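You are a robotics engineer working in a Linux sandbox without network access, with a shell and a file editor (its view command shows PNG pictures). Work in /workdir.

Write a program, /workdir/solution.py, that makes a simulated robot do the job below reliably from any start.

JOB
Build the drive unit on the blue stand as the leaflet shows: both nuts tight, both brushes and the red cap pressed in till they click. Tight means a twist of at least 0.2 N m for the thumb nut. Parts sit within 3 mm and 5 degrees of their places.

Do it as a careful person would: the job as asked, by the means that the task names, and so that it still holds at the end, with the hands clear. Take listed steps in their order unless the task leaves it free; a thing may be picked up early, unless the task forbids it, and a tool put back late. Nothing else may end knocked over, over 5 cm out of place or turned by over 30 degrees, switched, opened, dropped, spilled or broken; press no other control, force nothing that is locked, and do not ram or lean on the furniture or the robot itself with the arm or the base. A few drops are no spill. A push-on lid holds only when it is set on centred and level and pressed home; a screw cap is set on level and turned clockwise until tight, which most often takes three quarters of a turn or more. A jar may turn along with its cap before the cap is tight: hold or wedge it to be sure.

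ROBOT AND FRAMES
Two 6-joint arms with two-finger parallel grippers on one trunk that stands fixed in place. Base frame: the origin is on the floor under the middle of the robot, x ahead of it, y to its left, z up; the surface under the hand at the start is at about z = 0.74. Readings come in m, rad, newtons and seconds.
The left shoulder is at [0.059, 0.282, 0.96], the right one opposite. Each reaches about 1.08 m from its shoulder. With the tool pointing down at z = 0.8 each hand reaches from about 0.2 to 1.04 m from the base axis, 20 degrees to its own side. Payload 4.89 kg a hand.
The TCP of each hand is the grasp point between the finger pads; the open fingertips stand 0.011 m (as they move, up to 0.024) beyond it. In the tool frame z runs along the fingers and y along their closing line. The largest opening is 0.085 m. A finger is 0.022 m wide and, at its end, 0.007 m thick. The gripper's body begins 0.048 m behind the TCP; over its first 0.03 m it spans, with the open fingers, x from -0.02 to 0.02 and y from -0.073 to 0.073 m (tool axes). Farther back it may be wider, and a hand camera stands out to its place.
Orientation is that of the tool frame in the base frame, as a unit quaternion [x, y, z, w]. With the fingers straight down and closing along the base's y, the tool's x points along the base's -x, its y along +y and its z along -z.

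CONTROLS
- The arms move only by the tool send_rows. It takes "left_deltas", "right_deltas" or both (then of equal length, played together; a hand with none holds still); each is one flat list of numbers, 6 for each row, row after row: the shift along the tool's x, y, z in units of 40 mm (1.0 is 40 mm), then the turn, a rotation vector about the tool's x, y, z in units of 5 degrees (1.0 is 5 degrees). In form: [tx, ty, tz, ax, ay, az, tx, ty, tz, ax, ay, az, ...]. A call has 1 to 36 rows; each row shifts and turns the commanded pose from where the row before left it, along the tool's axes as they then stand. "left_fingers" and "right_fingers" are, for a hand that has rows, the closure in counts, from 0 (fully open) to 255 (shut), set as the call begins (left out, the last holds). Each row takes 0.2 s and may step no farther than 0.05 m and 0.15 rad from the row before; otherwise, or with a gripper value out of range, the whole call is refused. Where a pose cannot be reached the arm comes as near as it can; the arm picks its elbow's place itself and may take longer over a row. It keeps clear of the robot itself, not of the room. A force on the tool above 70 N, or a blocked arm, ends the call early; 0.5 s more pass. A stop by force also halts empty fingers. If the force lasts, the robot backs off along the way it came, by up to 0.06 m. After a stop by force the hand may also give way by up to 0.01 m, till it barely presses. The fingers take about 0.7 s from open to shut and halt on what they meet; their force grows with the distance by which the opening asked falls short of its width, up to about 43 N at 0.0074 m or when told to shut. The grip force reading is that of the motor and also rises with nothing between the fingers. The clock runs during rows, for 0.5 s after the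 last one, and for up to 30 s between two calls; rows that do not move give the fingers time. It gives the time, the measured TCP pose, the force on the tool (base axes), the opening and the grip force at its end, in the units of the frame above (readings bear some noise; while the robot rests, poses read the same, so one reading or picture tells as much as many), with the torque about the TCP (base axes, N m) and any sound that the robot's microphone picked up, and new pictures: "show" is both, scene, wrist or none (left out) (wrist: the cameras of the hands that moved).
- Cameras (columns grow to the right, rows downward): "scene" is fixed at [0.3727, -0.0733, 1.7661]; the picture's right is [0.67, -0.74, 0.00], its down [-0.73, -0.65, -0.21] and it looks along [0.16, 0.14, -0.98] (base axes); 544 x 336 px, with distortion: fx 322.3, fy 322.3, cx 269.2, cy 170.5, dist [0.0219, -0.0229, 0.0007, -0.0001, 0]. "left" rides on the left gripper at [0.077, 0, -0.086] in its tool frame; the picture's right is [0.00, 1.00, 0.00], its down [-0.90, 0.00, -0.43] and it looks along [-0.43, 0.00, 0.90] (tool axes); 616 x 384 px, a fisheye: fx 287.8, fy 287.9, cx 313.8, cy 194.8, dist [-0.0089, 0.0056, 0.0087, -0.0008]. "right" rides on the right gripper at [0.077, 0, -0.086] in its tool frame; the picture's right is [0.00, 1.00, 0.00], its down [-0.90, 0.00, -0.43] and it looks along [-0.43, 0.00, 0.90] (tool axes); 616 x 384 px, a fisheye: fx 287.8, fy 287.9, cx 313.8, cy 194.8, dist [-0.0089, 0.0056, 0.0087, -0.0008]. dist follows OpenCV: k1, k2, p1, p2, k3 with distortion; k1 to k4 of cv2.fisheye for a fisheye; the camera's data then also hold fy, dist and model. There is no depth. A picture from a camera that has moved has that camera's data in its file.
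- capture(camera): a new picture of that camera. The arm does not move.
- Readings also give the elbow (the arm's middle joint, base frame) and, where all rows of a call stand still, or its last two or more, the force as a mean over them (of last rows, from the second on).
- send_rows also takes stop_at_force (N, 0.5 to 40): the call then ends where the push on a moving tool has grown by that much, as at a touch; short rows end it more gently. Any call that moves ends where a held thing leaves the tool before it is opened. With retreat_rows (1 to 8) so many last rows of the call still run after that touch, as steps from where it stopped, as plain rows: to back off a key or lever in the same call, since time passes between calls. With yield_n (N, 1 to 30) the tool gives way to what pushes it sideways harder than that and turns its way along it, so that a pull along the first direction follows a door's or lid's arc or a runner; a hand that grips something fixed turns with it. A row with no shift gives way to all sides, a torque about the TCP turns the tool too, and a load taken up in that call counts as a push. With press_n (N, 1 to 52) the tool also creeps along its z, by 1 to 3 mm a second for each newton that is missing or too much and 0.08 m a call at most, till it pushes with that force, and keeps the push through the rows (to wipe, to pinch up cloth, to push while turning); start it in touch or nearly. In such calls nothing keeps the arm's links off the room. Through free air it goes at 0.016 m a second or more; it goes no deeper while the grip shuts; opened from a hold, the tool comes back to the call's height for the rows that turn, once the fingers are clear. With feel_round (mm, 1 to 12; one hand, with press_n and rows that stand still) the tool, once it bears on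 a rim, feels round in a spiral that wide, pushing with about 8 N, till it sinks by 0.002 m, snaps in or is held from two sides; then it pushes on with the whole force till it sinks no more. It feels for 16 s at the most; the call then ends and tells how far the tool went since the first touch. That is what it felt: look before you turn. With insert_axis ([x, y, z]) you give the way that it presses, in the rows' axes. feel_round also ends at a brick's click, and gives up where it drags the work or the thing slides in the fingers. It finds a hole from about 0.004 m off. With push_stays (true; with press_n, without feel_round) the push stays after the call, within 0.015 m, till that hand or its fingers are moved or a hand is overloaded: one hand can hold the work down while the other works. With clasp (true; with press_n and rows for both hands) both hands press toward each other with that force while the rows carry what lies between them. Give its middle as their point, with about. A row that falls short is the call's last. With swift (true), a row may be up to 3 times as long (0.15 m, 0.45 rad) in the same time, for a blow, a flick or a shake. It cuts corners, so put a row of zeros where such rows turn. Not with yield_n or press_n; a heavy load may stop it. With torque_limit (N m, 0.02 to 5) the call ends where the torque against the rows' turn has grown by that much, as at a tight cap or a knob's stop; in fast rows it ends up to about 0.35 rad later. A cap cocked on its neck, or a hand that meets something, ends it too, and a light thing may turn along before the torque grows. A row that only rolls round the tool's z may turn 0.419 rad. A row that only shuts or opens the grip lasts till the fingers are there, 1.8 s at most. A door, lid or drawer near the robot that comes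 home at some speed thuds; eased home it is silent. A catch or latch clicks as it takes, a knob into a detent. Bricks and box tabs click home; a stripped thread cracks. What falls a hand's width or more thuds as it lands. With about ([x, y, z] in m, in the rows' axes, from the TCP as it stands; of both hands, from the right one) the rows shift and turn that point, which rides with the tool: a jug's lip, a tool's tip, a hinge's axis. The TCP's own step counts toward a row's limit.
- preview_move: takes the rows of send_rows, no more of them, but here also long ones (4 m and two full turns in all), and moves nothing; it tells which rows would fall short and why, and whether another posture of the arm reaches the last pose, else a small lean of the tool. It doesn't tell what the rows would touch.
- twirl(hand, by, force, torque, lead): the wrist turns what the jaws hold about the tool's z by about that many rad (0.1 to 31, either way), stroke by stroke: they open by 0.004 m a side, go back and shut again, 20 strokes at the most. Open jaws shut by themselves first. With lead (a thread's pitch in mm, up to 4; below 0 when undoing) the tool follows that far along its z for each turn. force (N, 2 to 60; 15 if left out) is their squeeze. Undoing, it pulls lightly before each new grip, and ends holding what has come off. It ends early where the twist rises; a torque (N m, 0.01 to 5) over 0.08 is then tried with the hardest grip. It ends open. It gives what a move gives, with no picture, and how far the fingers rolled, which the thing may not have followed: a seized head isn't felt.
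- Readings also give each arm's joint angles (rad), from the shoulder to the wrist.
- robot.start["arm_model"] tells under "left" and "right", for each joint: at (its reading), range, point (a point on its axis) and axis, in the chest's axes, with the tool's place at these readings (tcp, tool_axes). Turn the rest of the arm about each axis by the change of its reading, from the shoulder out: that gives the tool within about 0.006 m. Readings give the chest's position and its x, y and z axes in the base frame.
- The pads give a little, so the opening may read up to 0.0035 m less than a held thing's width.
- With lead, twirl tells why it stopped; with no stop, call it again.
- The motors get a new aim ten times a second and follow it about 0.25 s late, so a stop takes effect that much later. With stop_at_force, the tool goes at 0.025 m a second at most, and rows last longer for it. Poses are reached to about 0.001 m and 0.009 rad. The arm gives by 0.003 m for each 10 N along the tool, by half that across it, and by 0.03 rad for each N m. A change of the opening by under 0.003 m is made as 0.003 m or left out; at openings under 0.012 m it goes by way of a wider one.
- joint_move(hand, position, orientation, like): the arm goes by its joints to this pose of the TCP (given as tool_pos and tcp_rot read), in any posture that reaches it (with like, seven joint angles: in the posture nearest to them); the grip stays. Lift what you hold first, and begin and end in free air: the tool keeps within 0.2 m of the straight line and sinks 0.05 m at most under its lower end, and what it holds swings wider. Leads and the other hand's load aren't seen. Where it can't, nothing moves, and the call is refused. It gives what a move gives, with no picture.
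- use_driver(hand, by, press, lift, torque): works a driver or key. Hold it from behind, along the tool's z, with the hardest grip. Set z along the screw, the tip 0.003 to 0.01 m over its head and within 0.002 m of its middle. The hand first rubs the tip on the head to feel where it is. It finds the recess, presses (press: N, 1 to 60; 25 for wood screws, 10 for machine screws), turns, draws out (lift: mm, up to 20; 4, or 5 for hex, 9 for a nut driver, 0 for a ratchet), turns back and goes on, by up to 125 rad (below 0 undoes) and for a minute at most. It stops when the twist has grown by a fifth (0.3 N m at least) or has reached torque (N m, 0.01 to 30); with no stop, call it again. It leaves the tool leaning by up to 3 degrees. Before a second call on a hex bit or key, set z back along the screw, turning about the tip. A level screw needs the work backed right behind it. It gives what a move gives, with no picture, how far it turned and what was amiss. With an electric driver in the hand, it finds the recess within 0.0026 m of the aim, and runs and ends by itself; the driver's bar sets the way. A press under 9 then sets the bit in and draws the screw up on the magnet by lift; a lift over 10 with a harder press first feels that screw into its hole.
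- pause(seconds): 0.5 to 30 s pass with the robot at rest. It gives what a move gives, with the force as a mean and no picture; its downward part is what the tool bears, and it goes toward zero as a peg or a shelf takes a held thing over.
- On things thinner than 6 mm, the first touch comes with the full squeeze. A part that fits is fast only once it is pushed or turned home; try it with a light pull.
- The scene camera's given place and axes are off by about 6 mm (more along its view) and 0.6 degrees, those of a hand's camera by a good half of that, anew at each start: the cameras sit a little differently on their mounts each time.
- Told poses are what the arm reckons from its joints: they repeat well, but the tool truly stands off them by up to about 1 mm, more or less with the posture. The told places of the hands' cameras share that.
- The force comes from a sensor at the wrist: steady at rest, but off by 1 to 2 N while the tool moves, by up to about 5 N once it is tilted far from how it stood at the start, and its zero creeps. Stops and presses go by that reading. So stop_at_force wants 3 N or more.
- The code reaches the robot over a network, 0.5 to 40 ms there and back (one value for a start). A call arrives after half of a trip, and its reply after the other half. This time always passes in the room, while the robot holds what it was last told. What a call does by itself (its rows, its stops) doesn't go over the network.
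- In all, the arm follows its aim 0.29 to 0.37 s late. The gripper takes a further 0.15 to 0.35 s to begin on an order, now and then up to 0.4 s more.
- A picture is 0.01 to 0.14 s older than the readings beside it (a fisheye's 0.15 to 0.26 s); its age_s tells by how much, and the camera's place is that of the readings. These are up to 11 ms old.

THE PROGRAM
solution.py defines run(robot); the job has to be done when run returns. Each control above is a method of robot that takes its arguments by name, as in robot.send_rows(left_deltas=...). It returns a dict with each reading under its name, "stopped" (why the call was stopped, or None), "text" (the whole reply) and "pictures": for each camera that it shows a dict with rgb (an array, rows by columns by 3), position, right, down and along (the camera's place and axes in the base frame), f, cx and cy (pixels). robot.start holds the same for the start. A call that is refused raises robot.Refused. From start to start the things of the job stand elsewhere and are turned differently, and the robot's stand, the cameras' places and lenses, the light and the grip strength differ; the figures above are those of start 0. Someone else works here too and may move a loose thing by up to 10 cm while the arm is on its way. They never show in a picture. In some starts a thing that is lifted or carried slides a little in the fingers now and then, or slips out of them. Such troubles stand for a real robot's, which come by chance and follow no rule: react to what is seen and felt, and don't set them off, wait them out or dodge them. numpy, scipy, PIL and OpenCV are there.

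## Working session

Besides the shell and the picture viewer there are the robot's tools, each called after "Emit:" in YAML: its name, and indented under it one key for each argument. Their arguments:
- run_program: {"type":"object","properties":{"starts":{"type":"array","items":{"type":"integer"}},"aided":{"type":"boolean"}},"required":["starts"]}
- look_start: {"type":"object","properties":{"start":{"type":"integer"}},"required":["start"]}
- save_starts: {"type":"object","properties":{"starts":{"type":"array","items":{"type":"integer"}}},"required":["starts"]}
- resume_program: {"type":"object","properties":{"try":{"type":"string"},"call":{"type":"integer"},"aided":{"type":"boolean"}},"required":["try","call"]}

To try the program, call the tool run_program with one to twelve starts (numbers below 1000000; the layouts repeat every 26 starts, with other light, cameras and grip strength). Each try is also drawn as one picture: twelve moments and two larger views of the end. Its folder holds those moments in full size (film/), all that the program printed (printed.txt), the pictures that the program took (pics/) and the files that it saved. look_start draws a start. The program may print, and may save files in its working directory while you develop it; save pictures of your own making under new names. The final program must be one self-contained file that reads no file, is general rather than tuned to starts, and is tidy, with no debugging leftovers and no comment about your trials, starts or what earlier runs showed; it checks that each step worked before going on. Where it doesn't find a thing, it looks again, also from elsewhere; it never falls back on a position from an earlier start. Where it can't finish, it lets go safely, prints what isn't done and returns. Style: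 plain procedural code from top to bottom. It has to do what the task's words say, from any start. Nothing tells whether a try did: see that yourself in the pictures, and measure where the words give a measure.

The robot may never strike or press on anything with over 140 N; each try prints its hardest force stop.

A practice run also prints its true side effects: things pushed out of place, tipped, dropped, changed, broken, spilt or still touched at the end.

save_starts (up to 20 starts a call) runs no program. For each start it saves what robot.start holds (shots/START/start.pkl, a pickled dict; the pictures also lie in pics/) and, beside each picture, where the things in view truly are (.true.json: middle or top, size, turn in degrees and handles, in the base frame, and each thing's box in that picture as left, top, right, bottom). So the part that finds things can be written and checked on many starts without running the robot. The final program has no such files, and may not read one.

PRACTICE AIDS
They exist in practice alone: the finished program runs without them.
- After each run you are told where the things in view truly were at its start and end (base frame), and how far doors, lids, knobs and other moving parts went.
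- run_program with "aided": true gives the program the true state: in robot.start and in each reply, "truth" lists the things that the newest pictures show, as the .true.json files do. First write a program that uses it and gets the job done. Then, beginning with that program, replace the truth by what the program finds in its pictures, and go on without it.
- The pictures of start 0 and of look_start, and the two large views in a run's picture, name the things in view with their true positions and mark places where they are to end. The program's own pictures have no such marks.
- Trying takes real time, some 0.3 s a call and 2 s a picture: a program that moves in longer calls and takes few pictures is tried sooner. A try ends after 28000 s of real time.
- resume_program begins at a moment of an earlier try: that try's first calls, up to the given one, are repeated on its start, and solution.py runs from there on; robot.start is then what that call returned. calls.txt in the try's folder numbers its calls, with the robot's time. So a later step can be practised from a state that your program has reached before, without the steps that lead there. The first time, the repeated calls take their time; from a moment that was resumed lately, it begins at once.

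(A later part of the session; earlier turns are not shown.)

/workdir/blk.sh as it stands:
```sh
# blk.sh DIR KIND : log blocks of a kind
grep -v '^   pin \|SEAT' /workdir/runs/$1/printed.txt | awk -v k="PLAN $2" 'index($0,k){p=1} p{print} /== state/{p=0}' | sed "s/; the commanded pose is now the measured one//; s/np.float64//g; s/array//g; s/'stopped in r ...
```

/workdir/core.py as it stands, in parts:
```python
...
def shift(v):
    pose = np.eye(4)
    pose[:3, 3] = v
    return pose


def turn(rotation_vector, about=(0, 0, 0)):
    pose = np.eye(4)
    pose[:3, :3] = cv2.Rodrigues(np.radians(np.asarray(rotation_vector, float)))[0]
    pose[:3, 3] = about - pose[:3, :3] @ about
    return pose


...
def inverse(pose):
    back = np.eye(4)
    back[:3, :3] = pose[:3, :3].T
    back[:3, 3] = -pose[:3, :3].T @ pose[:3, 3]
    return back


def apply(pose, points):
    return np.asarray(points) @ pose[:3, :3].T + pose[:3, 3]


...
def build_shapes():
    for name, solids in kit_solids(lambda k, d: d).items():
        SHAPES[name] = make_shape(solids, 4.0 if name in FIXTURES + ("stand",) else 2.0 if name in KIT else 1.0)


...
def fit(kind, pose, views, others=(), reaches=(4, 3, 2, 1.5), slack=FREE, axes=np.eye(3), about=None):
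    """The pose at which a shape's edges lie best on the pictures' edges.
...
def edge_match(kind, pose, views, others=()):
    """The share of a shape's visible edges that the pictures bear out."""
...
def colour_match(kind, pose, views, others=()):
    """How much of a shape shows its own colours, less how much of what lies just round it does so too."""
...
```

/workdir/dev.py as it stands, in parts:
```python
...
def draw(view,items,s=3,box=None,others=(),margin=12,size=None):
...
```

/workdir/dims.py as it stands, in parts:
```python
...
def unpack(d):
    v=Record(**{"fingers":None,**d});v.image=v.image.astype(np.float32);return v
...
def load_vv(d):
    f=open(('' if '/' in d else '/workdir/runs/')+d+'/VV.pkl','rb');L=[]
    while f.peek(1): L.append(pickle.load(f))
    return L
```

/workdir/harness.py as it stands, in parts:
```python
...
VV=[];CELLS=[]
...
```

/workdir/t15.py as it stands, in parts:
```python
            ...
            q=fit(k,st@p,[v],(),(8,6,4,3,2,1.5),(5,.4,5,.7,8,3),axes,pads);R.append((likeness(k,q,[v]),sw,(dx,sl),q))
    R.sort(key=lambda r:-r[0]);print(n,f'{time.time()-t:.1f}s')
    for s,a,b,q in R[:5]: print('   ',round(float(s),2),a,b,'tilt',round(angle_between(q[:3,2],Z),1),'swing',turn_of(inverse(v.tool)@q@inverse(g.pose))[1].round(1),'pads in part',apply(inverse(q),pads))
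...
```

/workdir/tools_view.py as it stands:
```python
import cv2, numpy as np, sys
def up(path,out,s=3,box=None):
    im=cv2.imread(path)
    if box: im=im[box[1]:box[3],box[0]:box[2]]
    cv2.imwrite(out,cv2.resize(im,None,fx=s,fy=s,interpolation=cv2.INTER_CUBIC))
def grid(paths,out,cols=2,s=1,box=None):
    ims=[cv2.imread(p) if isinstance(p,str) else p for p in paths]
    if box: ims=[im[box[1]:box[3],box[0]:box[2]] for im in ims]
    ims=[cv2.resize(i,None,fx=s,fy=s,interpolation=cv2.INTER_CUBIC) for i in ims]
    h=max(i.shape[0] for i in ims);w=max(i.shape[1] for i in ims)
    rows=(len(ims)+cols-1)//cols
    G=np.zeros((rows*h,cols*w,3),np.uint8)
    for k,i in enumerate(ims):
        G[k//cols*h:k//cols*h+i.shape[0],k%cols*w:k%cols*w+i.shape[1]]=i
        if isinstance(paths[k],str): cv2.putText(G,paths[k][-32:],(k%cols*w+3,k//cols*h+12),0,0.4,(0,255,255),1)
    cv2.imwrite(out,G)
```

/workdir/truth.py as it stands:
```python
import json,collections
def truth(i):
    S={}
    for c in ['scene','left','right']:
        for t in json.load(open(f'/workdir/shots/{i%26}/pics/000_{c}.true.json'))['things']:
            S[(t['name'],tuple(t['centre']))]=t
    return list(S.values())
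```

View /workdir/view/a.png

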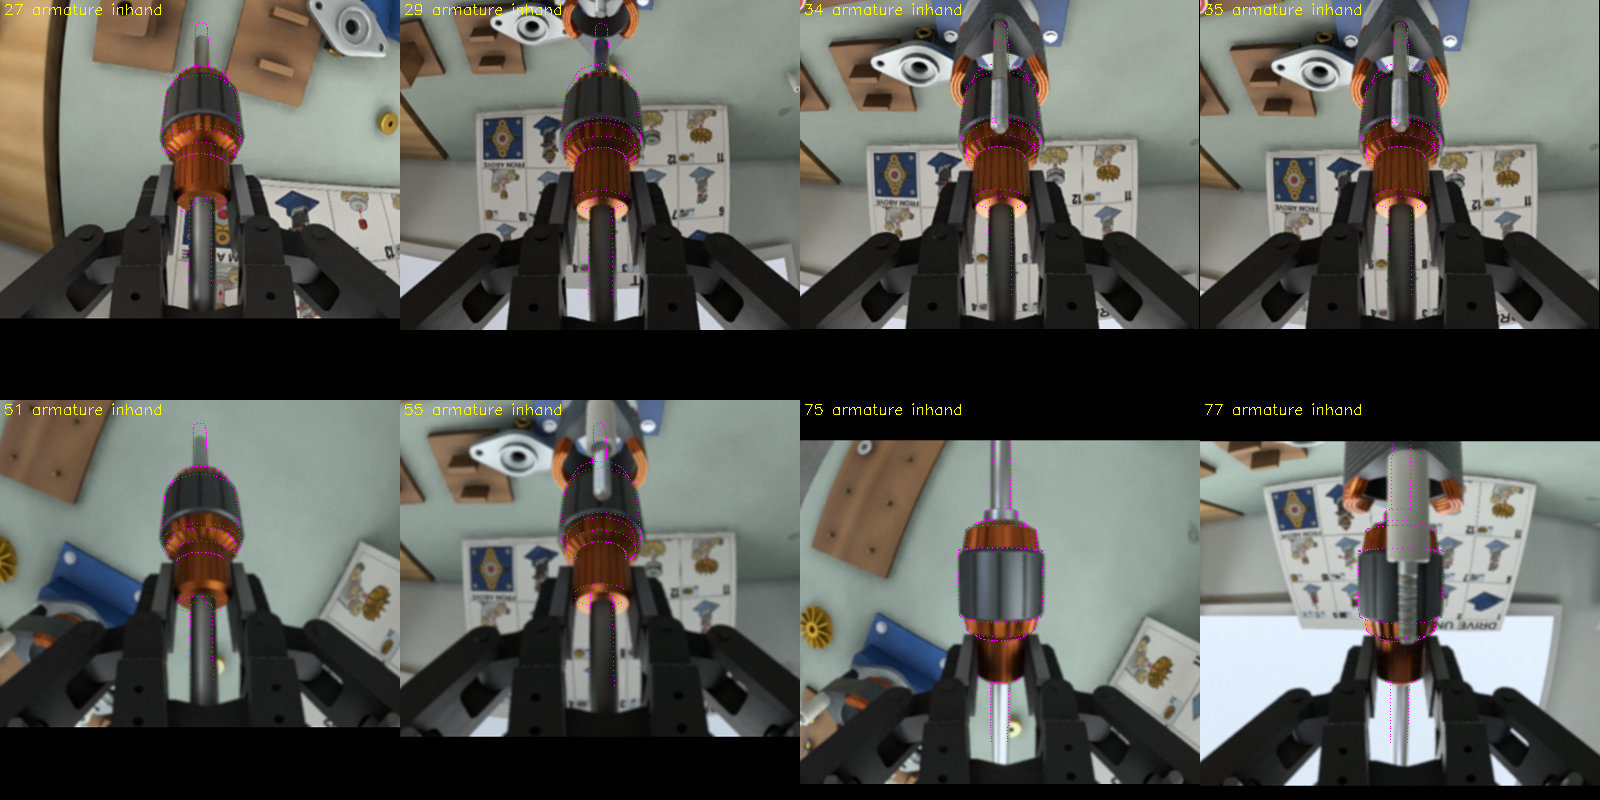

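```bash
cd /workdir; cat src/40_fit.py src/45_find.py; sed -n '/def load_vv/,$p' dims.py; cat dev.py | head -60
```

```text
# ---------------------------------------------------------------- fitting a shape to pictures

def in_sight(view, points, others):
    seen = look_up(view.free, project(view, points)) > 0
    if view.fingers is not None:
        seen &= ~behind_fingers(view, points)
    for thing in others:
        if seen.any():
            back = inverse(thing.pose)
            seen[seen] = ~hidden_by(SHAPES[thing.kind], apply(back, points[seen]), apply(back, view.pose[:3, 3]), 3.0)
    return seen


def visible_edges(shape, pose, view, others=(), most=220):
    """The numbers of the shape's edge samples that show in a view."""
    eye = apply(inverse(pose), view.pose[:3, 3])
    first, second = (np.einsum("ij,ij->i", face, eye - shape.points) > 0 for face in shape.faces)
    chosen = np.flatnonzero(np.where(shape.sharp, True, first != second))
    chosen = chosen[thinned(len(chosen), 2 * most)]
    lifted = shape.points[chosen] + 0.7 * shape.outward[chosen]
    shown = ~hidden_by(shape, lifted, eye)
    chosen = chosen[shown][in_sight(view, apply(pose, lifted[shown]), others)]
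    return chosen[thinned(len(chosen), most)]


def edge_lines(shape, pose, view, chosen):
    """For edge samples: their places, pixels, normals in the picture, and pixels across per millimetre moved."""
    points = apply(pose, shape.points[chosen])
    pixels = project(view, points + np.vstack([np.zeros(3), 0.1 * np.eye(3)])[:, None])
    slopes = (pixels[1:] - pixels[0]) / 0.1
    along = np.einsum("kij,ik->ij", slopes, shape.tangents[chosen] @ pose[:3, :3].T)
    across = unit(along[:, ::-1] * (1, -1))
    return points, pixels[0], across, np.einsum("kij,ij->ik", slopes, across)


def nearest_steps(view, pixels, across, reach):
    """How far along its normal the picture steps near each pixel, and how clear that step is (0 to 1)."""
    step = 0.5 if reach < 3 else 1.0
    offsets = np.arange(-np.ceil(reach / step) - 2, np.ceil(reach / step) + 3) * step
    line = pixels[:, None] + across[:, None] * offsets[:, None]
    aside = (across[:, ::-1] * (1, -1))[:, None]
    profile = sum(cv2.remap(view.image, (line + side * aside).astype(np.float32), None, cv2.INTER_LINEAR,
                            borderMode=cv2.BORDER_REPLICATE) for side in (-1, 0, 1)) / 3
    change = (profile[:, 2:] - profile[:, :-2]) / (2 * step)
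    grey = change.mean(-1)
    strength = np.sqrt(grey ** 2 + 2 * np.sum((change - grey[..., None]) ** 2, -1))
    before, here, after = strength[:, :-2], strength[:, 1:-1], strength[:, 2:]
    merit = np.where((here >= before) & (here > after), here / (here + 8), 0) * np.exp(-0.7 * (offsets[2:-2] / reach) ** 2)
    rows, best = np.arange(len(pixels)), merit.argmax(1)
    before, here, after = before[rows, best], here[rows, best], after[rows, best]
    fine = np.clip(0.5 * (after - before) / np.maximum(2 * here - before - after, 1e-6), -0.5, 0.5)
    return offsets[2:-2][best] + fine * step, np.where(merit[rows, best] > 0, np.clip((here - 1.5) / 4, 0, 1), 0)


def edge_equations(shape, pose, view, chosen, reach, about):
    """Rows of least squares for a small shift and turn (degrees, about a point) of the shape."""
    points, pixels, across, slopes = edge_lines(shape, pose, view, chosen)
    misses, clarity = nearest_steps(view, pixels, across, reach)
    return np.hstack([slopes, np.radians(np.cross(points - about, slopes))]), misses, clarity


def robust_solve(rows, misses, weights, scale, prior, pull):
    answer = np.zeros(rows.shape[1])
    for spread in (2 * scale, scale, scale):
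        trust = weights / (1 + ((misses - rows @ answer) / spread) ** 2) ** 2
        answer = np.linalg.solve((rows.T * trust) @ rows + prior, (rows.T * trust) @ misses + prior @ pull)
    return answer


FREE = (20, 20, 20, 40, 40, 40)
FLAT = (20, 20, 0.01, 0.01, 0.01, 40)
LEVEL = (20, 20, 20, 0.01, 0.01, 40)


def fit(kind, pose, views, others=(), reaches=(4, 3, 2, 1.5), slack=FREE, axes=np.eye(3), about=None):
    """The pose at which a shape's edges lie best on the pictures' edges.

    slack tells how far it is likely to be off the given pose, along the given axes and about them through a point.
    """
    shape, start = SHAPES[kind], pose
    pivot = shape.middle if about is None else apply(inverse(pose), about)
    both = np.kron(np.eye(2), axes)
    prior = both @ np.diag(4 / np.square(slack, dtype=float)) @ both.T
    for reach in reaches:
        chosen = [(view, visible_edges(shape, pose, view, others)) for view in views]
        for _ in range(2):
            middle = apply(pose, pivot)
            blocks = [edge_equations(shape, pose, view, edges, reach, middle) for view, edges in chosen if len(edges)]
            if not blocks:
                return pose
            rows, misses, clarity = (np.concatenate(column) for column in zip(*blocks))
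            pull = np.r_[apply(start, pivot) - middle, turn_of(start @ inverse(pose))]
            change = robust_solve(rows, misses, clarity, 0.5 * reach, prior, pull)
            pose = shift(change[:3]) @ turn(change[3:], middle) @ pose
    return pose


def edge_match(kind, pose, views, others=()):
    """The share of a shape's visible edges that the pictures bear out."""
    shape, hits = SHAPES[kind], [np.zeros(6)]
    for view in views:
        chosen = visible_edges(shape, pose, view, others)
        if len(chosen):
            _, pixels, across, _ = edge_lines(shape, pose, view, chosen)
            misses, clarity = nearest_steps(view, pixels, across, 2)
            hits.append(clarity * np.exp(-0.5 * (misses / 0.9) ** 2))
    return float(np.concatenate(hits).mean())


def fit_mount(views, mount, stand):
    """Where the camera truly sits on the hand, from views of the stand from several sides."""
    shape = SHAPES["stand"]
    prior = np.diag(4 / np.square(np.r_[20, 20, 0.01, 0.01, 0.01, 20, 3, 3, 3, 0.5, 0.5, 0.5]))
    for reach in (9, 7, 5, 4, 3, 2, 2, 1.5, 1.5):
        blocks = []
        for view in views:
            chosen = visible_edges(shape, stand, view, most=400)
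            rows, misses, clarity = edge_equations(shape, stand, view, chosen, reach, stand[:3, 3])
            swing = rows[:, 3:] + np.radians(np.cross(stand[:3, 3] - view.pose[:3, 3], rows[:, :3]))
            axes = view.pose[:3, :3]
            blocks.append((np.hstack([rows, -rows[:, :3] @ axes, -swing @ axes]), misses, clarity))
        rows, misses, clarity = (np.concatenate(column) for column in zip(*blocks))
        back = inverse(mount) @ NOMINAL_MOUNT
        change = robust_solve(rows, misses, clarity, 0.5 * reach, prior, np.r_[np.zeros(6), back[:3, 3], turn_of(back)])
        stand = shift(change[:3]) @ turn(change[3:6], stand[:3, 3]) @ stand
        mount = mount @ shift(change[6:9]) @ turn(change[9:])
        for view in views:
            view.pose = view.tool @ mount
    return mount, stand


# ---------------------------------------------------------------- finding things

CELL, STOREY, STOREYS = 2.0, 4.0, 17
PEDESTALS = {"bearing": 6, "washer": 8}
SEARCH_ORDER = FIXTURES + ("armature", "field", "bracket", "shield", "fan", "pulley", "bearing", "brush", "cap", "nut",
                           "collar", "washer", "long sleeve", "short sleeve")


def resting_ways(tilts, spins=(0,), step=15):
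    """Orientations to try, in groups that look too much alike to be told apart before they are fitted."""
    return [[turn(tilt * heading(way)) @ turn(spin * Z) @ (turn(way * Z) if tilt == 90 else np.eye(4))
             for way in range(0, 360, 360 if tilt in (0, 180) else step if tilt == 90 else 45) for spin in spins]
            for tilt in tilts]


def ways_to_try(kind, fallen):
    """A part that may have fallen could lie any way up."""
    half_turn = range(0, 180, 12)
    if kind in FIXTURES:
        return [resting_ways([0], spins)[0] for spins in ((-3, 0, 3), range(-24, -5, 3), range(6, 25, 3))]
    if kind == "armature":
        return [[turn(way * Z) @ turn(tilt * X) for way in range(0, 360, 5)] for tilt in (78, 84, 90, 96, 102)]
    if kind in ("shield", "field", "bracket"):
        tilts = [0, 15, 32] if kind == "bracket" or fallen else [0]
        return resting_ways(tilts + [180] * fallen, half_turn) + resting_ways([90] * fallen, (-27, 0, 27, 90), 10)
    if kind == "brush":
        return resting_ways([90] + [180] * fallen)
    if kind == "fan":
        return resting_ways([0] + [25, 90, 155, 180] * fallen, (0, 10, 20))
    if kind in ("nut", "cap"):
        return resting_ways([0, 25, 50, 90, 155, 180])
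    return resting_ways([0, 25, 65, 90])


def colour_volume(views, low, high):
    """For cells in storeys over the bench: how much the views from above agree on each colour there."""
    places = np.stack(np.meshgrid(np.arange(low[0], high[0], CELL), np.arange(low[1], high[1], CELL), indexing="ij"), -1)
    cells = np.zeros((IRON + 1, STOREYS, *places.shape[:2]), np.uint8)
    for storey in range(STOREYS):
        height = BENCH + STOREY * storey
        sums = np.zeros((*places.shape[:2], len(cells)), np.float32)
        sums[..., AIR] = 1
        for view in views:
            slant = norm(places - view.pose[:2, 3]) / (view.pose[2, 3] - height)
            near = slant < (0.7 if len(views) > 6 else 1.3)
            pixels = project(view, np.column_stack([places[near], np.full(near.sum(), height)]))
            weights = look_up(view.free, pixels) / (1 + (slant[near] / 0.35) ** 2) ** 1.5
            sums[near] += (look_up(colour_layers(view), pixels, slice(None)) * weights.astype(np.float32)).T
        cells[:, storey] = np.moveaxis(255 * sums / sums[..., :IRON].sum(-1, keepdims=True), -1, 0)
    return Record(cells=cells, places=places)


def template(shape, way, most=90):
    """Points on top of a shape turned that way, and points just beside it, with their colours and weights."""
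    points = apply(way, shape.skin - shape.middle)
    floor = points[:, 2].min()
    order = np.argsort(points[:, 2])
    order = order[points[order, 2] - floor < STOREY * (STOREYS - 1)]
    size = int(shape.radius / CELL) + 6
    top = np.full((2 * size, 2 * size), -1)
    top[tuple(np.round(points[order, :2] / CELL).astype(int).T + size)] = np.arange(len(order))
    top = ndimage.grey_closing(top, 2 + int(shape.spacing > CELL))
    distance, nearest = ndimage.distance_transform_edt(top < 0, return_indices=True)
    blocks = []
    for zone, sign in ((top >= 0, 1), ((distance > 1.5) & (distance < 3), -1)):
        cells = np.random.default_rng(0).permutation(np.argwhere(zone))[:most]
        source = order[top[tuple(nearest[:, cells[:, 0], cells[:, 1]])]]
        colours = shape.colours[source]
        weights = np.bincount(colours)[colours] ** -0.5
        blocks.append((cells - size, points[source, 2] - floor, colours, sign * weights / weights.sum() / 255))
    return [np.concatenate(column) for column in zip(*blocks)], -floor


def guesses(volume, kind, allowed, fallen, most):
    """The most likely places of a kind of thing; at each, the best pose of every group of orientations."""
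    shape, (_, _, rows, columns) = SHAPES[kind], volume.cells.shape
    key = np.bincount(shape.colours, 1 + 4 * (shape.colours < DARK)).argmax()
    present = ndimage.uniform_filter(volume.cells[key, 1:14].max(0), 3) > 90
    reach = 1 + 2 * int(np.clip(0.5 * shape.radius, 4, 22) / CELL)
    stride = 1 if shape.radius < 25 else 2 if shape.radius < 110 else 3
    spots = np.argwhere((ndimage.maximum_filter(present, reach) & allowed)[::stride, ::stride]) * stride
    if not len(spots):
        return []
    places = volume.places[tuple(spots.T)]
    groups = []
    for ways in ways_to_try(kind, fallen):
        scores, poses = [], []
        for way in ways:
            (cells, heights, colours, weights), middle = template(shape, way)
            for lift in (0,) if kind in FIXTURES else (0, 7, 15):
                storeys = np.minimum(np.round((heights + lift) / STOREY).astype(int), STOREYS - 1)
                offsets = ((colours.astype(int) * STOREYS + storeys) * rows + cells[:, 0]) * columns + cells[:, 1]
                found = volume.cells.take(np.add.outer(offsets, spots @ (columns, 1)), mode="clip")
                scores.append(weights.astype(np.float32) @ found.astype(np.float32))
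                poses.append(shift((BENCH + lift + middle) * Z) @ way @ shift(-shape.middle))
        groups.append((np.max(scores, 0), np.argmax(scores, 0), poses))
    best, answer = np.max([scores - 0.12 * (number > 0) for number, (scores, _, _) in enumerate(groups)], 0), []
    while len(answer) < most and best.max() > 0.2:
        apart = norm(places - places[best.argmax()])
        picks = [(np.where(apart < 8, scores, -1), choice, poses) for scores, choice, poses in groups]
        answer.append([shift(np.r_[places[scores.argmax()], 0]) @ poses[choice[scores.argmax()]]
                       for number, (scores, choice, poses) in enumerate(picks)
                       if number == 0 or scores.max() > best.max() - 0.25])
        best[apart < max(13, 0.6 * shape.radius)] = -1
    return answer


def colour_match(kind, pose, views, others=()):
    """How much of a shape shows its own colours, less how much of what lies just round it does so too."""
    shape, sums = SHAPES[kind], np.array([(0.0, 5.0), (0.0, 3.0)])
    skin, normals, colours = shape.skin[:600], shape.normals[:600], shape.colours[:600]
    mirrors_the_bench = (colours >= PALE) & (normals @ pose[2, :3] < 0.4)
    for view in views:
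        eye = apply(inverse(pose), view.pose[:3, 3])
        facing = np.clip(np.sum(normals * unit(eye - skin), 1), 0, 1) ** 2
        facing *= ~hidden_by(shape, skin + normals, eye) * np.where(mirrors_the_bench, 0.1, 1)
        edges = visible_edges(shape, pose, view, most=120)
        ways = unit(shape.points[edges] - eye)
        aside = unit(np.cross(ways, shape.tangents[edges]))
        aside *= np.sign(np.sum(aside * shape.outward[edges], 1, keepdims=True))
        beside = shape.points[edges] + aside * (0.8 + norm(eye - shape.middle) / 150)
        clear = ~hidden_by(shape, beside + 250 * ways, eye)
        rim = colour_at(shape, shape.points[edges] - 0.9 * shape.outward[edges])
        for row, (points, expected, weights) in enumerate(((skin, colours, facing), (beside, rim, clear))):
            points = apply(pose, points)
            weights = weights * in_sight(view, points, others)
            sums[row] += weights @ (look_up(colour_layers(view), project(view, points), expected) / 255), weights.sum()
    return sums[0, 0] / sums[0, 1] - sums[1, 0] / sums[1, 1]


def likeness(kind, pose, views, others=()):
    return (colour_match(kind, pose, views, others) + edge_match(kind, pose, views, others)) / 2


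def middle_of(thing):
    return apply(thing.pose, SHAPES[thing.kind].middle)


def skin_of(thing):
    return apply(thing.pose, SHAPES[thing.kind].skin)


def things_near(things, place, distance):
    return [thing for thing in things if norm(middle_of(thing) - place) < SHAPES[thing.kind].radius + distance]


def best_views(views, place, count):
    showing = [view for view in views if look_up(view.free, project(view, place))]
    return sorted(showing, key=lambda view: norm(view.pose[:3, 3] - place))[:count]


def overlap(thing, others):
    """The share of a thing that would lie inside other things, their holes, or the bench."""
    shape = SHAPES[thing.kind]
    points = apply(thing.pose, np.vstack([shape.skin[:200], (shape.skin - 2 * shape.normals)[:200]]))
    inside = points[:, 2] < BENCH - 1.5
    for other in others:
        shape = SHAPES[other.kind]
        inside |= colour_at(Record(grid=shape.core, origin=shape.origin), apply(inverse(other.pose), points))
    return inside.mean()


def supports(kind, place, known):
    """The heights of the flat surfaces that a thing at this place could rest on."""
    heights = [BENCH]
    for thing in known:
        spots = apply(inverse(thing.pose), np.column_stack([circle(8, *place[:2], corners=8), np.full(8, BENCH + 3)]))
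        if thing.kind in FIXTURES + ("stand",) and kind not in FIXTURES and colour_at(SHAPES[thing.kind], spots).any():
            heights.append(BENCH + (6 if thing.kind == "stand" else 9))
            if thing.kind == "board" and kind in PEDESTALS:
                heights.append(heights[-1] + PEDESTALS[kind])
    return heights


def examine(kind, poses, views, known):
    """Fits each of several poses at one place, and gives the thing that explains the pictures best."""
    shape = SHAPES[kind]
    place = apply(poses[0], shape.middle)
    views = best_views(views, place, 6 if shape.radius > 60 else 4)
    near = things_near(known, place, shape.radius + 15)
    tall = [thing for thing in near if thing.kind != "board"]
    reaches = (5, 4, 3, 2, 1.5)
    options = []
    for pose in poses:
        free = [] if kind in FIXTURES else [fit(kind, pose, views, tall, reaches, (5, 5, 4, 6, 6, 10))]
        axis, flat = pose[:3, 2], []
        square = axis * ((0, 0, 1) if abs(axis[2]) > 0.7 else (1, 1, 0))
        if angle_between(axis, square) < 9 and kind != "armature":
            pose = turn(swing_to(axis, square), apply(pose, shape.middle)) @ pose
            lowest = apply(pose, shape.corners)[:, 2].min()
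            flat = [fit(kind, shift((height - lowest) * Z) @ pose, views, tall, reaches, FLAT)
                    for height in supports(kind, place, near)]
        free = [a for a in free if all(np.abs(apply(a - b, shape.corners)[:, 2]).max() > 2.2
                                       or norm(apply(a - b, shape.middle)[:2]) > 1.5 for b in flat)]
        for fitted, bonus in [(fitted, 0) for fitted in free] + [(fitted, 0.04) for fitted in flat]:
            thing = Record(kind=kind, pose=fitted, state="loose")
            thing.score = likeness(kind, fitted, views, tall) - overlap(thing, near) + bonus
            options.append(thing)
    return max(options, key=lambda thing: thing.score + 0.02 * thing.pose[2, 2])


def find_things(volume, views, wanted, known, allowed, fallen=False):
    """Looks for the wanted kinds of things, the large ones first, as they may hide or mimic small ones."""
    found = []
    for kind in sorted(set(wanted), key=SEARCH_ORDER.index):
        count, free, options, chosen = wanted.count(kind), allowed.copy(), [], []
        for thing in known + found:
            if thing.kind not in FIXTURES + ("stand", "armature") and SHAPES[kind].radius < 25:
                free &= ~footprint(volume, thing)
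            elif thing.kind in FIXTURES and kind in FIXTURES:
                free &= ~grown(footprint(volume, thing), 20)
        for poses in guesses(volume, kind, free, fallen, count + 14):
            options.append(examine(kind, poses, views, known + found))
            chosen = []
            for thing in sorted(options, key=lambda thing: -thing.score):
                if len(chosen) < count and thing.score > 0.5 and overlap(thing, chosen) < 0.1 and all(
                        norm(middle_of(thing) - middle_of(other)) > 12 for other in chosen):
                    chosen.append(thing)
            if len(chosen) == count and (chosen[-1].score > 0.8 or chosen[-1].score > 0.66 and len(options) > count + 1):
                break
        found += chosen
        LOG.append((kind, options, chosen))
    return found


def backdrop(volume, stand):
    """How far each cell lies behind the foot of a leaflet that stands at the back of the bench."""
    ahead = volume.places[..., 0] - stand.pose[0, 3]
    covered = cv2.morphologyEx((volume.cells[GREEN, 0] < 110).astype(np.uint8), cv2.MORPH_OPEN, np.ones((9, 61), np.uint8))
    covered = np.cumprod((covered & (ahead > 160))[::-1], 0)[::-1]
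    return CELL * np.cumsum(covered, 0)


def footprint(volume, thing):
    marks = np.zeros(volume.places.shape[:2], np.uint8)
    cells = np.round((skin_of(thing)[:, :2] - volume.places[0, 0]) / CELL).astype(int)
    marks[tuple(cells[np.all((cells >= 0) & (cells < marks.shape), 1)].T)] = 1
    return cv2.morphologyEx(marks, cv2.MORPH_CLOSE, np.ones((7, 7), np.uint8)) > 0


LOG = []


def load_vv(d):
    f=open(('' if '/' in d else '/workdir/runs/')+d+'/VV.pkl','rb');L=[]
    while f.peek(1): L.append(pickle.load(f))
    return L
import os; os.environ['OPENBLAS_NUM_THREADS']='1'; os.system('sh /workdir/build.sh')
from core import *
import core, cam, pickle, time, glob
from truth import truth
from tools_view import grid
NAME={'end shield':'shield','field stack':'field','motor armature':'armature','brush bracket':'bracket','ball bearing':'bearing','thick washer':'washer','shaft collar':'collar','cooling fan':'fan','belt pulley':'pulley','thumb nut':'nut','carbon brush':'brush'}
def raw_views(i,mounts=None):
    "survey+calibration views; tcp reconstructed from told camera pose"
    V=[]
    for p in cam.dataset(i):
        R=cam.Rc(p)@NOMINAL_MOUNT[:3,:3].T
        v=make_view(p,Record(held=None,name=p['hand'],pose=shift(p['position']*1000-R@NOMINAL_MOUNT[:3,3]),opening=85,tint=None,mount=mounts[p['hand']] if mounts else NOMINAL_MOUNT));v.file=p['file'];v.hand=p['hand'];V.append(v)
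    for W in (V[24:31],V[31:]):
        t=bench_tint(W)
        for v in V:
            if v.hand==W[0].hand: v.tint=t
    return V
def draw(view,items,s=3,box=None,others=(),margin=12,size=None):
    "items: (kind,pose); returns BGR crop with edge dots"
    P=[]
    for kind,pose in items:
        sh=SHAPES[kind];ch=visible_edges(sh,pose,view,others,most=500);P.append(project(view,apply(pose,sh.points[ch])))
    if box is None:
        A=np.vstack([project(view,apply(p,SHAPES[k].corners)) for k,p in items]);c=(A.min(0)+A.max(0))/2;r=(A.max(0)-A.min(0)).max()/2+margin
        box=[int(x) for x in (*(c-r),*(c+r))]
    if size: s=size/max(box[2]-box[0],box[3]-box[1])
    M=np.array([[s,0,-s*box[0]],[0,s,-s*box[1]]],float)
    im=cv2.warpAffine(view.image,M,(int(s*(box[2]-box[0])),int(s*(box[3]-box[1]))),flags=cv2.INTER_CUBIC)
    im=np.clip(im,0,255).astype(np.uint8)[:,:,::-1].copy()
    for k,p in enumerate(P):
        for q in p: cv2.circle(im,(int(round((q[0]-box[0])*s)),int(round((q[1]-box[1])*s))),1 if s>2 else 0,[(255,0,255),(0,0,255),(255,255,0),(0,255,0)][k%4],-1)
    return im
def rough_stand(V):
    B=[]
    for v in V[:24]:
        im=v.image[:240];r,c=np.nonzero((im[...,2]>1.45*im[...,0]+10)&(im[...,2]>1.15*im[...,1]))
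        if len(r):
            d=sight_lines(v,np.c_[c,r]);o=v.pose[:3,3];P=o+d*((755-o[2])/d[:,2:]);B.append(P[(P[:,0]<800)&(P[:,0]>450)&(abs(P[:,1]-30)<250)&(norm(P[:,:2]-o[:2])<170)])
    return np.median(np.concatenate(B),0)

COL=np.array([(255,0,255),(0,200,0),(40,80,130),(255,0,0),(0,230,230),(0,130,255),(0,0,255),(0,0,0),(255,255,255)],float)
def classes(v): return (np.einsum('kij,kc->ijc',colour_layers(v)/255,COL)*(0.4+0.6*v.free[...,None])).astype(np.uint8)
```

```bash
cd /workdir; cat src/30_camera.py | sed -n 1,83p; cat > t17.py <<'E'
from dims import *
import sys
build_shapes()
ims=[]
d=sys.argv[1];VV=load_vv(d)
for n in map(int,sys.argv[2:]):
    k,tag,v,p=VV[n];v=unpack(v);tool=v.tool
    g=inverse(tool)@p
    pads=apply(p,(0,0,118))
    res=[];t=time.time()
    for sw in range(-20,21,4):
        for dz in (-4,0,4):
            q=turn(sw*tool[:3,1],pads)@p@shift(dz*Z)
            q=fit(k,q,[v],(),(6,4,3,2,1.5),(5,0.5,5,0.7,8,3),tool[:3,:3],pads)
            res.append((edge_match(k,q,[v]),colour_match(k,q,[v]),q))
    res.sort(key=lambda r:-r[0])
    def desc(q):
        g=inverse(tool)@q
        return f"comm {apply(g,(0,0,118)).round(1)} tip {g[:3,3].round(1)} ang {np.degrees(np.arctan2(-g[0,2],-g[2,2])):.1f}"
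    print(n,'old',f'{edge_match(k,p,[v]):.2f} {colour_match(k,p,[v]):.2f}',desc(p),f'{time.time()-t:.1f}s')
    for r in res[:12:3]: print('   ',f'{r[0]:.2f} {r[1]:.2f}',desc(r[2]))
    im=draw(v,[(k,res[0][2])],size=500,margin=22);ims.append(im)
grid(ims,'view/a.png',cols=3)
E
python3 t17.py 028_start30 27 29 34 51 55 75; cat /tmp/t12.txt
```

```text
# ---------------------------------------------------------------- pictures

NOMINAL_MOUNT = np.array([[0, -0.9028, -0.4301, 76.9], [1, 0, 0, 0], [0, -0.4301, 0.9028, -85.8], [0, 0, 0, 1]])


def tip_reach(opening):
    """How far the fingertips stand beyond the TCP."""
    return np.sqrt(57.15 ** 2 - (opening / 2 - 6) ** 2) - 33


def hand_boxes(opening):
    """The hand as boxes in the tool frame: lowest corners and highest corners."""
    half, tip = opening / 2, tip_reach(opening)
    finger = [(-11, half, tip - 38, 11, half + 7, tip), (-8, half, tip - 38, 8, half + 13, tip - 6),
              (-15, half, tip - 60, 15, half + 31, tip - 38), (-20, 0.5 * half, -62, 20, 50 + 0.56 * half, tip - 58)]
    mirrored = [(a, -e, c, d, -b, f) for a, b, c, d, e, f in finger]
    body = [(-20, -60 - 0.32 * half, -100, 20, 60 + 0.32 * half, -56), (-16, -30, -100, 16, 30, -48),
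            (-38, -38, -200, 38, 38, -99), (-56, -17, -121, -20, 17, -82), (38, -15, -126, 100, 15, -82)]
    boxes = np.array(finger + mirrored + body, float)
    return boxes[:, :3], boxes[:, 3:]


def project(view, points):
    local = (points - view.pose[:3, 3]) @ view.pose[:3, :3]
    aside = np.maximum(np.hypot(local[..., 0], local[..., 1]), 1e-9)
    angle = np.arctan2(aside, local[..., 2])
    square = np.minimum(angle, 1.4) ** 2
    k = view.distortion
    radius = angle * (1 + square * (k[0] + square * (k[1] + square * (k[2] + square * k[3]))))
    return local[..., :2] * (radius / aside)[..., None] * view.focal + view.centre


def sight_lines(view, pixels):
    flat = (np.asarray(pixels, float) - view.centre) / view.focal
    radius = np.maximum(norm(flat), 1e-9)
    angle, k = radius, view.distortion
    for _ in range(4):
        square = angle ** 2
        angle = radius / (1 + square * (k[0] + square * (k[1] + square * (k[2] + square * k[3]))))
    local = np.concatenate([flat * (np.sin(angle) / radius)[..., None], np.cos(angle)[..., None]], -1)
    return local @ view.pose[:3, :3].T


def free_pixels(view, boxes):
    """The part of a picture that shows neither the lens's dark rim nor the given boxes of the hand."""
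    free = np.zeros(view.image.shape[:2], np.uint8)
    cv2.circle(free, tuple(int(c) for c in view.centre), int(1.07 * view.focal[0]), 1, -1)
    free[:3], free[-3:], free[:, :3], free[:, -3:] = 0, 0, 0, 0
    for low, high in boxes:
        pixels = project(view, apply(view.tool, list(itertools.product(*zip(low, high)))))
        cv2.fillConvexPoly(free, cv2.convexHull(np.round(pixels).astype(np.int32)), 0)
    return free


def make_view(picture, hand):
    """A hand camera's picture with its pose. The camera's axes are told more finely than the tool's."""
    tool = shift(hand.pose[:3, 3])
    told = np.column_stack([picture["right"], picture["down"], picture["along"]])
    tool[:3, :3] = Rotation.from_matrix(told @ NOMINAL_MOUNT[:3, :3].T).as_matrix()
    fingers = np.stack(hand_boxes(hand.opening), 1)[:-3] + [[-0.7], [0.7]]
    view = Record(tool=tool, pose=tool @ hand.mount, tint=hand.tint, fingers=fingers if hand.held else None,
                  focal=np.array([picture["f"], picture["fy"]]), centre=np.array([picture["cx"], picture["cy"]]),
                  distortion=np.array(picture["dist"], float), colours=None,
                  image=cv2.GaussianBlur(np.asarray(picture["rgb"], np.float32), (0, 0), 0.7))
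    view.free = free_pixels(view, () if hand.held else fingers)
    return view


def look_up(layers, pixels, layer=None):
    columns = np.clip((pixels[..., 0] + 0.5).astype(np.int32), 0, layers.shape[-1] - 1)
    rows = np.clip((pixels[..., 1] + 0.5).astype(np.int32), 0, layers.shape[-2] - 1)
    return layers[rows, columns] if layer is None else layers[layer, rows, columns]


def behind_fingers(view, points):
    """A held part can show in front of the fingers, so here each line of sight is followed."""
    back = inverse(view.tool)
    eye = apply(back, view.pose[:3, 3])
    shares = (view.fingers - eye)[..., None] / (apply(back, points) - eye + 1e-9).T
    enter, leave = shares.min(1).max(1), shares.max(1).min(1)
    return np.any(enter < np.minimum(leave, 1), 0)


27 old 0.40 0.56 comm [ 1.6 -0.1 17.9] tip [ 64.9   0.3 117.5] ang 32.5 1.2s
    0.58 0.63 comm [ 7.3  0.2 16.9] tip [ 54.7  -0.2 125. ] ang 23.7
    0.57 0.63 comm [ 7.3  0.2 16.9] tip [ 54.7  -0.2 125. ] ang 23.7
    0.46 0.64 comm [ 8.8  0.3 13.8] tip [ 71.7   0.7 113.6] ang 32.3
    0.43 0.40 comm [ 1.7  0.7 13.1] tip [ 20.9   1.7 129.5] ang 9.4
29 old 0.46 0.36 comm [ 4.8  0.  23.3] tip [ 65.6   0.2 124.4] ang 31.1 1.1s
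    0.60 0.33 comm [ 8.4  0.6 14. ] tip [ 54.2  -0.2 122.7] ang 22.8
    0.59 0.33 comm [ 7.2  0.5 17.1] tip [ 55.2  -0.  124.8] ang 24.0
    0.56 0.31 comm [ 7.8  0.6 15.7] tip [ 54.3  -0.3 124.2] ang 23.2
    0.51 0.38 comm [ 7.1  0.5 24.2] tip [ 50.9  -0.6 133.7] ang 21.8
34 old 0.49 0.41 comm [ 4.7  0.2 23.3] tip [ 64.9   1.  124.8] ang 30.7 1.1s
    0.57 0.43 comm [ 7.2  0.3 17.5] tip [ 55.7  -0.3 125. ] ang 24.3
    0.56 0.37 comm [ 6.8  0.1 20.5] tip [ 80.    0.7 113. ] ang 38.4
    0.54 0.42 comm [ 7.8  0.6 15.7] tip [ 55.1  -0.6 123.8] ang 23.7
    0.54 0.48 comm [ 7.9  0.2 17.5] tip [ 78.3   0.6 112.2] ang 36.6
51 old 0.42 0.57 comm [ 1.2  0.5 18.4] tip [ 65.2   0.4 117.5] ang 32.9 1.1s
    0.60 0.67 comm [ 8.3  0.9 14.7] tip [ 54.2   0.1 123.4] ang 22.9
    0.59 0.67 comm [ 8.   0.9 15.2] tip [ 54.5   0.1 123.6] ang 23.2
    0.47 0.64 comm [ 8.   0.8 14.6] tip [ 48.2  -0.2 125.6] ang 19.9
    0.44 0.58 comm [ 1.7  0.7 16.7] tip [ 65.3   0.7 116.1] ang 32.6
55 old 0.38 0.34 comm [ 4.6  0.7 23.8] tip [ 62.8   0.8 126.4] ang 29.6 1.2s
    0.49 0.36 comm [ 8.5  0.9 13.6] tip [ 55.5  -0.  121.8] ang 23.5
    0.48 0.40 comm [ 8.3  1.1 14.2] tip [ 49.8   1.3 124.7] ang 20.6
    0.46 0.40 comm [ 8.2  1.2 15.3] tip [ 55.    1.3 123.7] ang 23.3
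    0.40 0.30 comm [ 9.1  0.8 13.3] tip [ 35.3   1.  128.4] ang 12.8
75 old 0.59 0.81 comm [ 2.3  0.5 16.7] tip [116.4   0.9  46.9] ang 75.2 1.3s
    0.65 0.80 comm [ 2.4  0.6 16.5] tip [116.2   1.6  47.8] ang 74.6
    0.64 0.80 comm [ 2.4  0.6 16.5] tip [116.3   1.6  47.6] ang 74.7
    0.64 0.80 comm [ 2.4  0.5 16.4] tip [116.    1.6  48.3] ang 74.3
    0.64 0.80 comm [ 2.4  0.6 16.7] tip [116.3   1.6  47.4] ang 74.9
0 48s [] [] []
1 42s [] [] []
2 38s [] [] []
3 41s [] [] ['cradle 0.56']
4 39s ['short sleeve@[630. 132.] d1 a13 s0.88 true0.65'] [] []
5 49s [] [] ['cradle 0.56']
6 46s ['collar@[ 670. -188.] d1 a89 s0.74 true0.63'] [] []
```

View /workdir/view/a.png

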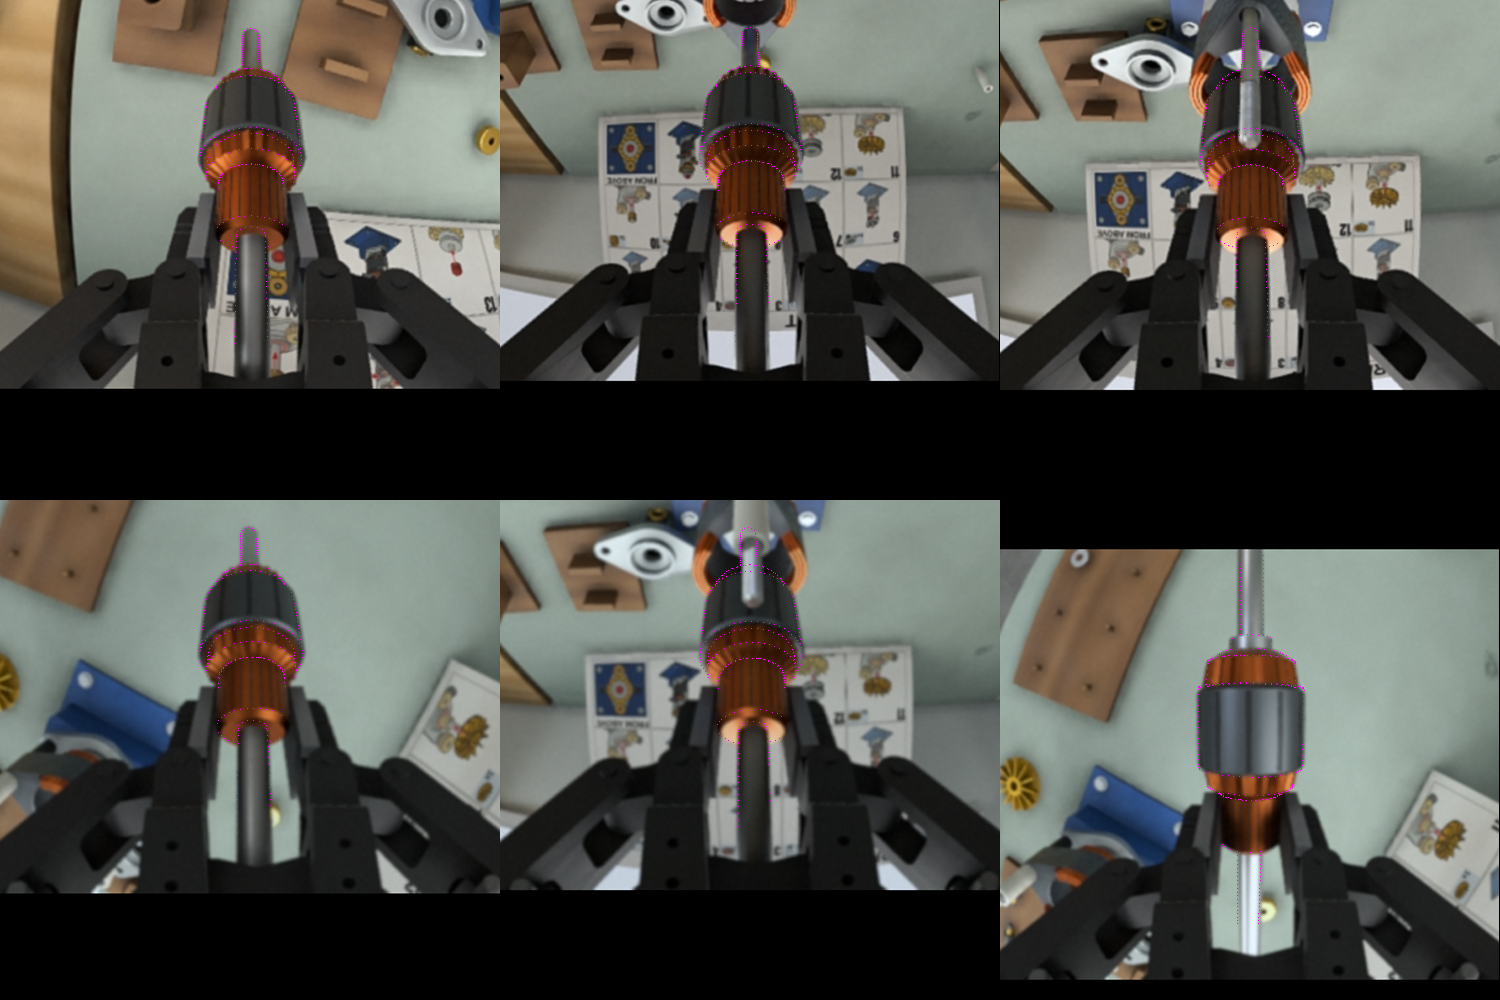

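```bash
cd /workdir; sh blk.sh 028_start45 armature 170 | head -50;  for r in 027_start45 027_start38 027_start39 027_start34 028_start44; do echo $r; sh blk.sh $r armature 120 | head -14; done
```

```text
 PLAN armature right -75 23.60 [3.61 6.44 2.15] True
 closely [-0.45 -0.16 -0.21] 0.71 0.71 #24
Setback: the fingers met something on their way to the armature
== state 211: armature 811s cpu103 clock425
 PLAN armature right -75 23.60 [3.61 4.27 2.16] True
 closely [-0.02 -0.18 -0.27] 0.69 0.69 #25
 grasp F[-0.5 -2.1 -0.5] Tz-0.03 o24.0 
 inhand [-17.62 0.34 13.94] [ -0.05 -75.82 -0.16] -6 0.46 0.31 #26
 inhand [-17.62 0.34 13.94] [ -0.05 -75.82 -0.16] -6 0.46 0.31 #27
 inhand [-0.01 0.16 -0. ] [0. 0. 0.] -1 0.47 0.47 #28
Setback: the armature met something on its way
== state 238: armature 906s cpu110 clock480
 PLAN armature right -90 23.60 [3.76 3.32 2.69] True
 closely [3.44 1.4 0.44] 0.61 0.67 #39
 PLAN armature right -90 23.60 [3.76 6.31 2.69] True
 closely [-1.26 0.8 1.48] 0.73 0.72 #40
 grasp F[ 0. 0.1 -0.2] Tz-0.01 o23.5 
Setback: the right arm was stopped: stopped in row 12 (right hand): the held thing left the tool
 account [ 735.16 -148.35 868.26] False False 0
 search armature [(([ 727., -168., 760.]), (0.7), 89)]
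 truth armature [(([ 727., -168., 761.]), 89)]
== state 445: armature 1493s cpu178 clock852
 PLAN armature right -90 23.60 [3.76 0.16 2.67] True
 closely [-0.08 -0.04 0.06] 0.69 0.69 #41
Setback: the fingers met something on their way to the armature
== state 457: armature 1525s cpu182 clock873
 PLAN armature right -90 23.60 [3.76 0.18 2.67] True
 closely [ 0.04 0.08 -0.12] 0.69 0.68 #44
Setback: the fingers met something on their way to the armature
== state 603: armature 1961s cpu236 clock1133
 PLAN armature right -90 23.60 [3.76 0.19 2.67] True
 closely [-0.04 -0. 0.16] 0.67 0.67 #45
Setback: the fingers met something on their way to the armature
== state 615: armature 1989s cpu240 clock1152
 PLAN armature right -90 23.60 [3.76 0.19 2.67] True
 closely [ 0.01 0.01 -0.58] 0.66 0.69 #48
Setback: the fingers met something on their way to the armature
== state 761: armature 2384s cpu298 clock1417
 PLAN armature right -90 23.60 [3.76 0.18 2.67] True
 closely [0.14 0.07 0.57] 0.68 0.68 #49
Setback: the fingers met something on their way to the armature
== state 773: armature 2414s cpu302 clock1436
027_start45
 PLAN armature right -75 23.60 [3.61 6.44 2.15] True
 closely [-0.11 -0.42 0.03] 0.72 0.71 #21
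Setback: the fingers met something on their way to the armature
== state 190: armature 762s cpu109 clock382
 PLAN armature right -90 23.60 [3.76 3.32 2.69] True
 closely [-0.3 0.17 0.21] 0.71 0.69 #22
 grasp F[ 1.3 -0.2 0.2] Tz0.01 o23.5 
Setback: the right arm was stopped: stopped in row 11 (right hand): the held thing left the tool
 account [ 733.73 -151.12 858.9 ] False False 0
 search armature [(([ 702., -151., 760.]), (0.73), 87)]
== state 214: armature 829s cpu115 clock421
 PLAN armature right 90 39.30 [1.5 0.31 0.08] False
 closely [0.09 0.15 0.55] 0.68 0.67 #34
 grasp F[ 0.3 -0.7 -0.3] Tz-0.03 o39.3 
027_start38
 PLAN armature left -75 23.60 [3.61 0.51 2.15] True
 closely [0.52 0.06 1.16] 0.33 0.35 #28
 search armature [(([724., 374., 760.]), (0.73), 90)]
 PLAN armature left -75 23.60 [3.61 0.51 2.15] True
 closely [ 0.34 -0.07 0.09] 0.74 0.71 #29
 grasp F[ 0.5 -0.3 1.3] Tz-0.01 o23.8 
 inhand [-0.43 0.08 0.71] [ 0.03 -0. -0.13] -21 0.73 0.73 #30
 inhand [-0.01 -0. 0.02] [ 0. 0. -0.] -1 0.44 0.44 #31
 inhand [-0. 0.01 0.01] [ 0. 0. -0.] -1 0.44 0.44 #32
 before [-0.92 -0.18 52.48]
 advanced [-0.07 -0.01 -0.47] 0.00 F[-3.5 -0.4 -6.3] Tz0.02 o23.8 [F]
== state 257: armature (([0.01, 0.37, 0.25]), 0) 1030s cpu122 clock526
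027_start39
 PLAN armature left -75 23.60 [3.61 0.58 2.15] True
 closely [-0.48 -0.36 -1.2 ] 0.36 0.37 #24
 search armature [(([740., 417., 760.]), (0.72), 90)]
 PLAN armature left -75 23.60 [3.61 0.58 2.15] True
 closely [ 0.36 0.21 -0.09] 0.72 0.71 #25
 grasp F[-0.1 -1.7 0.8] Tz0.00 o23.5 
 inhand [-0.06 0.04 -0.02] [-0. 0. 0.01] -1 0.73 0.73 #26
 inhand [ 0. -0.12 -0.02] [-0. 0. 0.01] -1 0.55 0.55 #27
 inhand [ 0. -0.18 -0.01] [ 0. -0. -0.01] -1 0.54 0.54 #28
 before [-0.58 -0.85 52.02]
 advanced [ 0.31 -0.55 -0.99] 0.00 F[-0.6 -1.2 -3.3] Tz-0.04 o23.5 [F]
== state 227: armature (([0.13, 0.14, 0.25]), 0) 977s cpu138 clock496
027_start34
 PLAN armature left 75 23.60 [3.61 0.95 2.15] True
 closely [-0.11 -0.07 -0.32] 0.72 0.65 #26
 grasp F[-1.2 0.4 -0.2] Tz-0.09 o23.6 
 inhand [ 0.45 -0.03 -1.46] [0.05 0.2 0.25] -5 0.56 0.56 #27
 inhand [0.01 0.02 0.04] [0. 0. 0.01] -1 0.59 0.59 #28
 inhand [ 0.01 -0.01 0.03] [-0. 0. 0.] -1 0.64 0.64 #29
 before [ 0.35 0.18 52.26]
 advanced [0.27 0.19 0.96] 0.00 F[-2. 0.7 -5.2] Tz-0.30 o23.6 [F]
== state 232: armature (([0.36, 0.28, 0.25]), 0) 921s cpu100 clock473
028_start44
 PLAN armature right -75 23.60 [3.61 0.56 2.24] True
 closely [-0.2 -0.29 -0.54] 0.72 0.70 #28
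 grasp F[0.7 0.7 0.5] Tz0.00 o23.7 
 inhand [0.08 0.09 0.02] [ 0.02 -0. -0.07] -1 0.72 0.72 #29
 inhand [ 0.19 0.44 -0.09] [-0.22 -0.31 0.51] -9 0.48 0.47 #31
 inhand [ 0. 0.18 -0.01] [-0. 0. 0.01] -1 0.52 0.52 #32
 before [ 0.42 0.23 53.02]
 advanced [ 0.5 0.53 -1.08] 0.00 F[ 5. -1. -4.5] Tz-0.63 o23.7 [F]
== state 249: armature (([-0.9 , -0.09, 0.24]), 0) 964s cpu119 clock505
```

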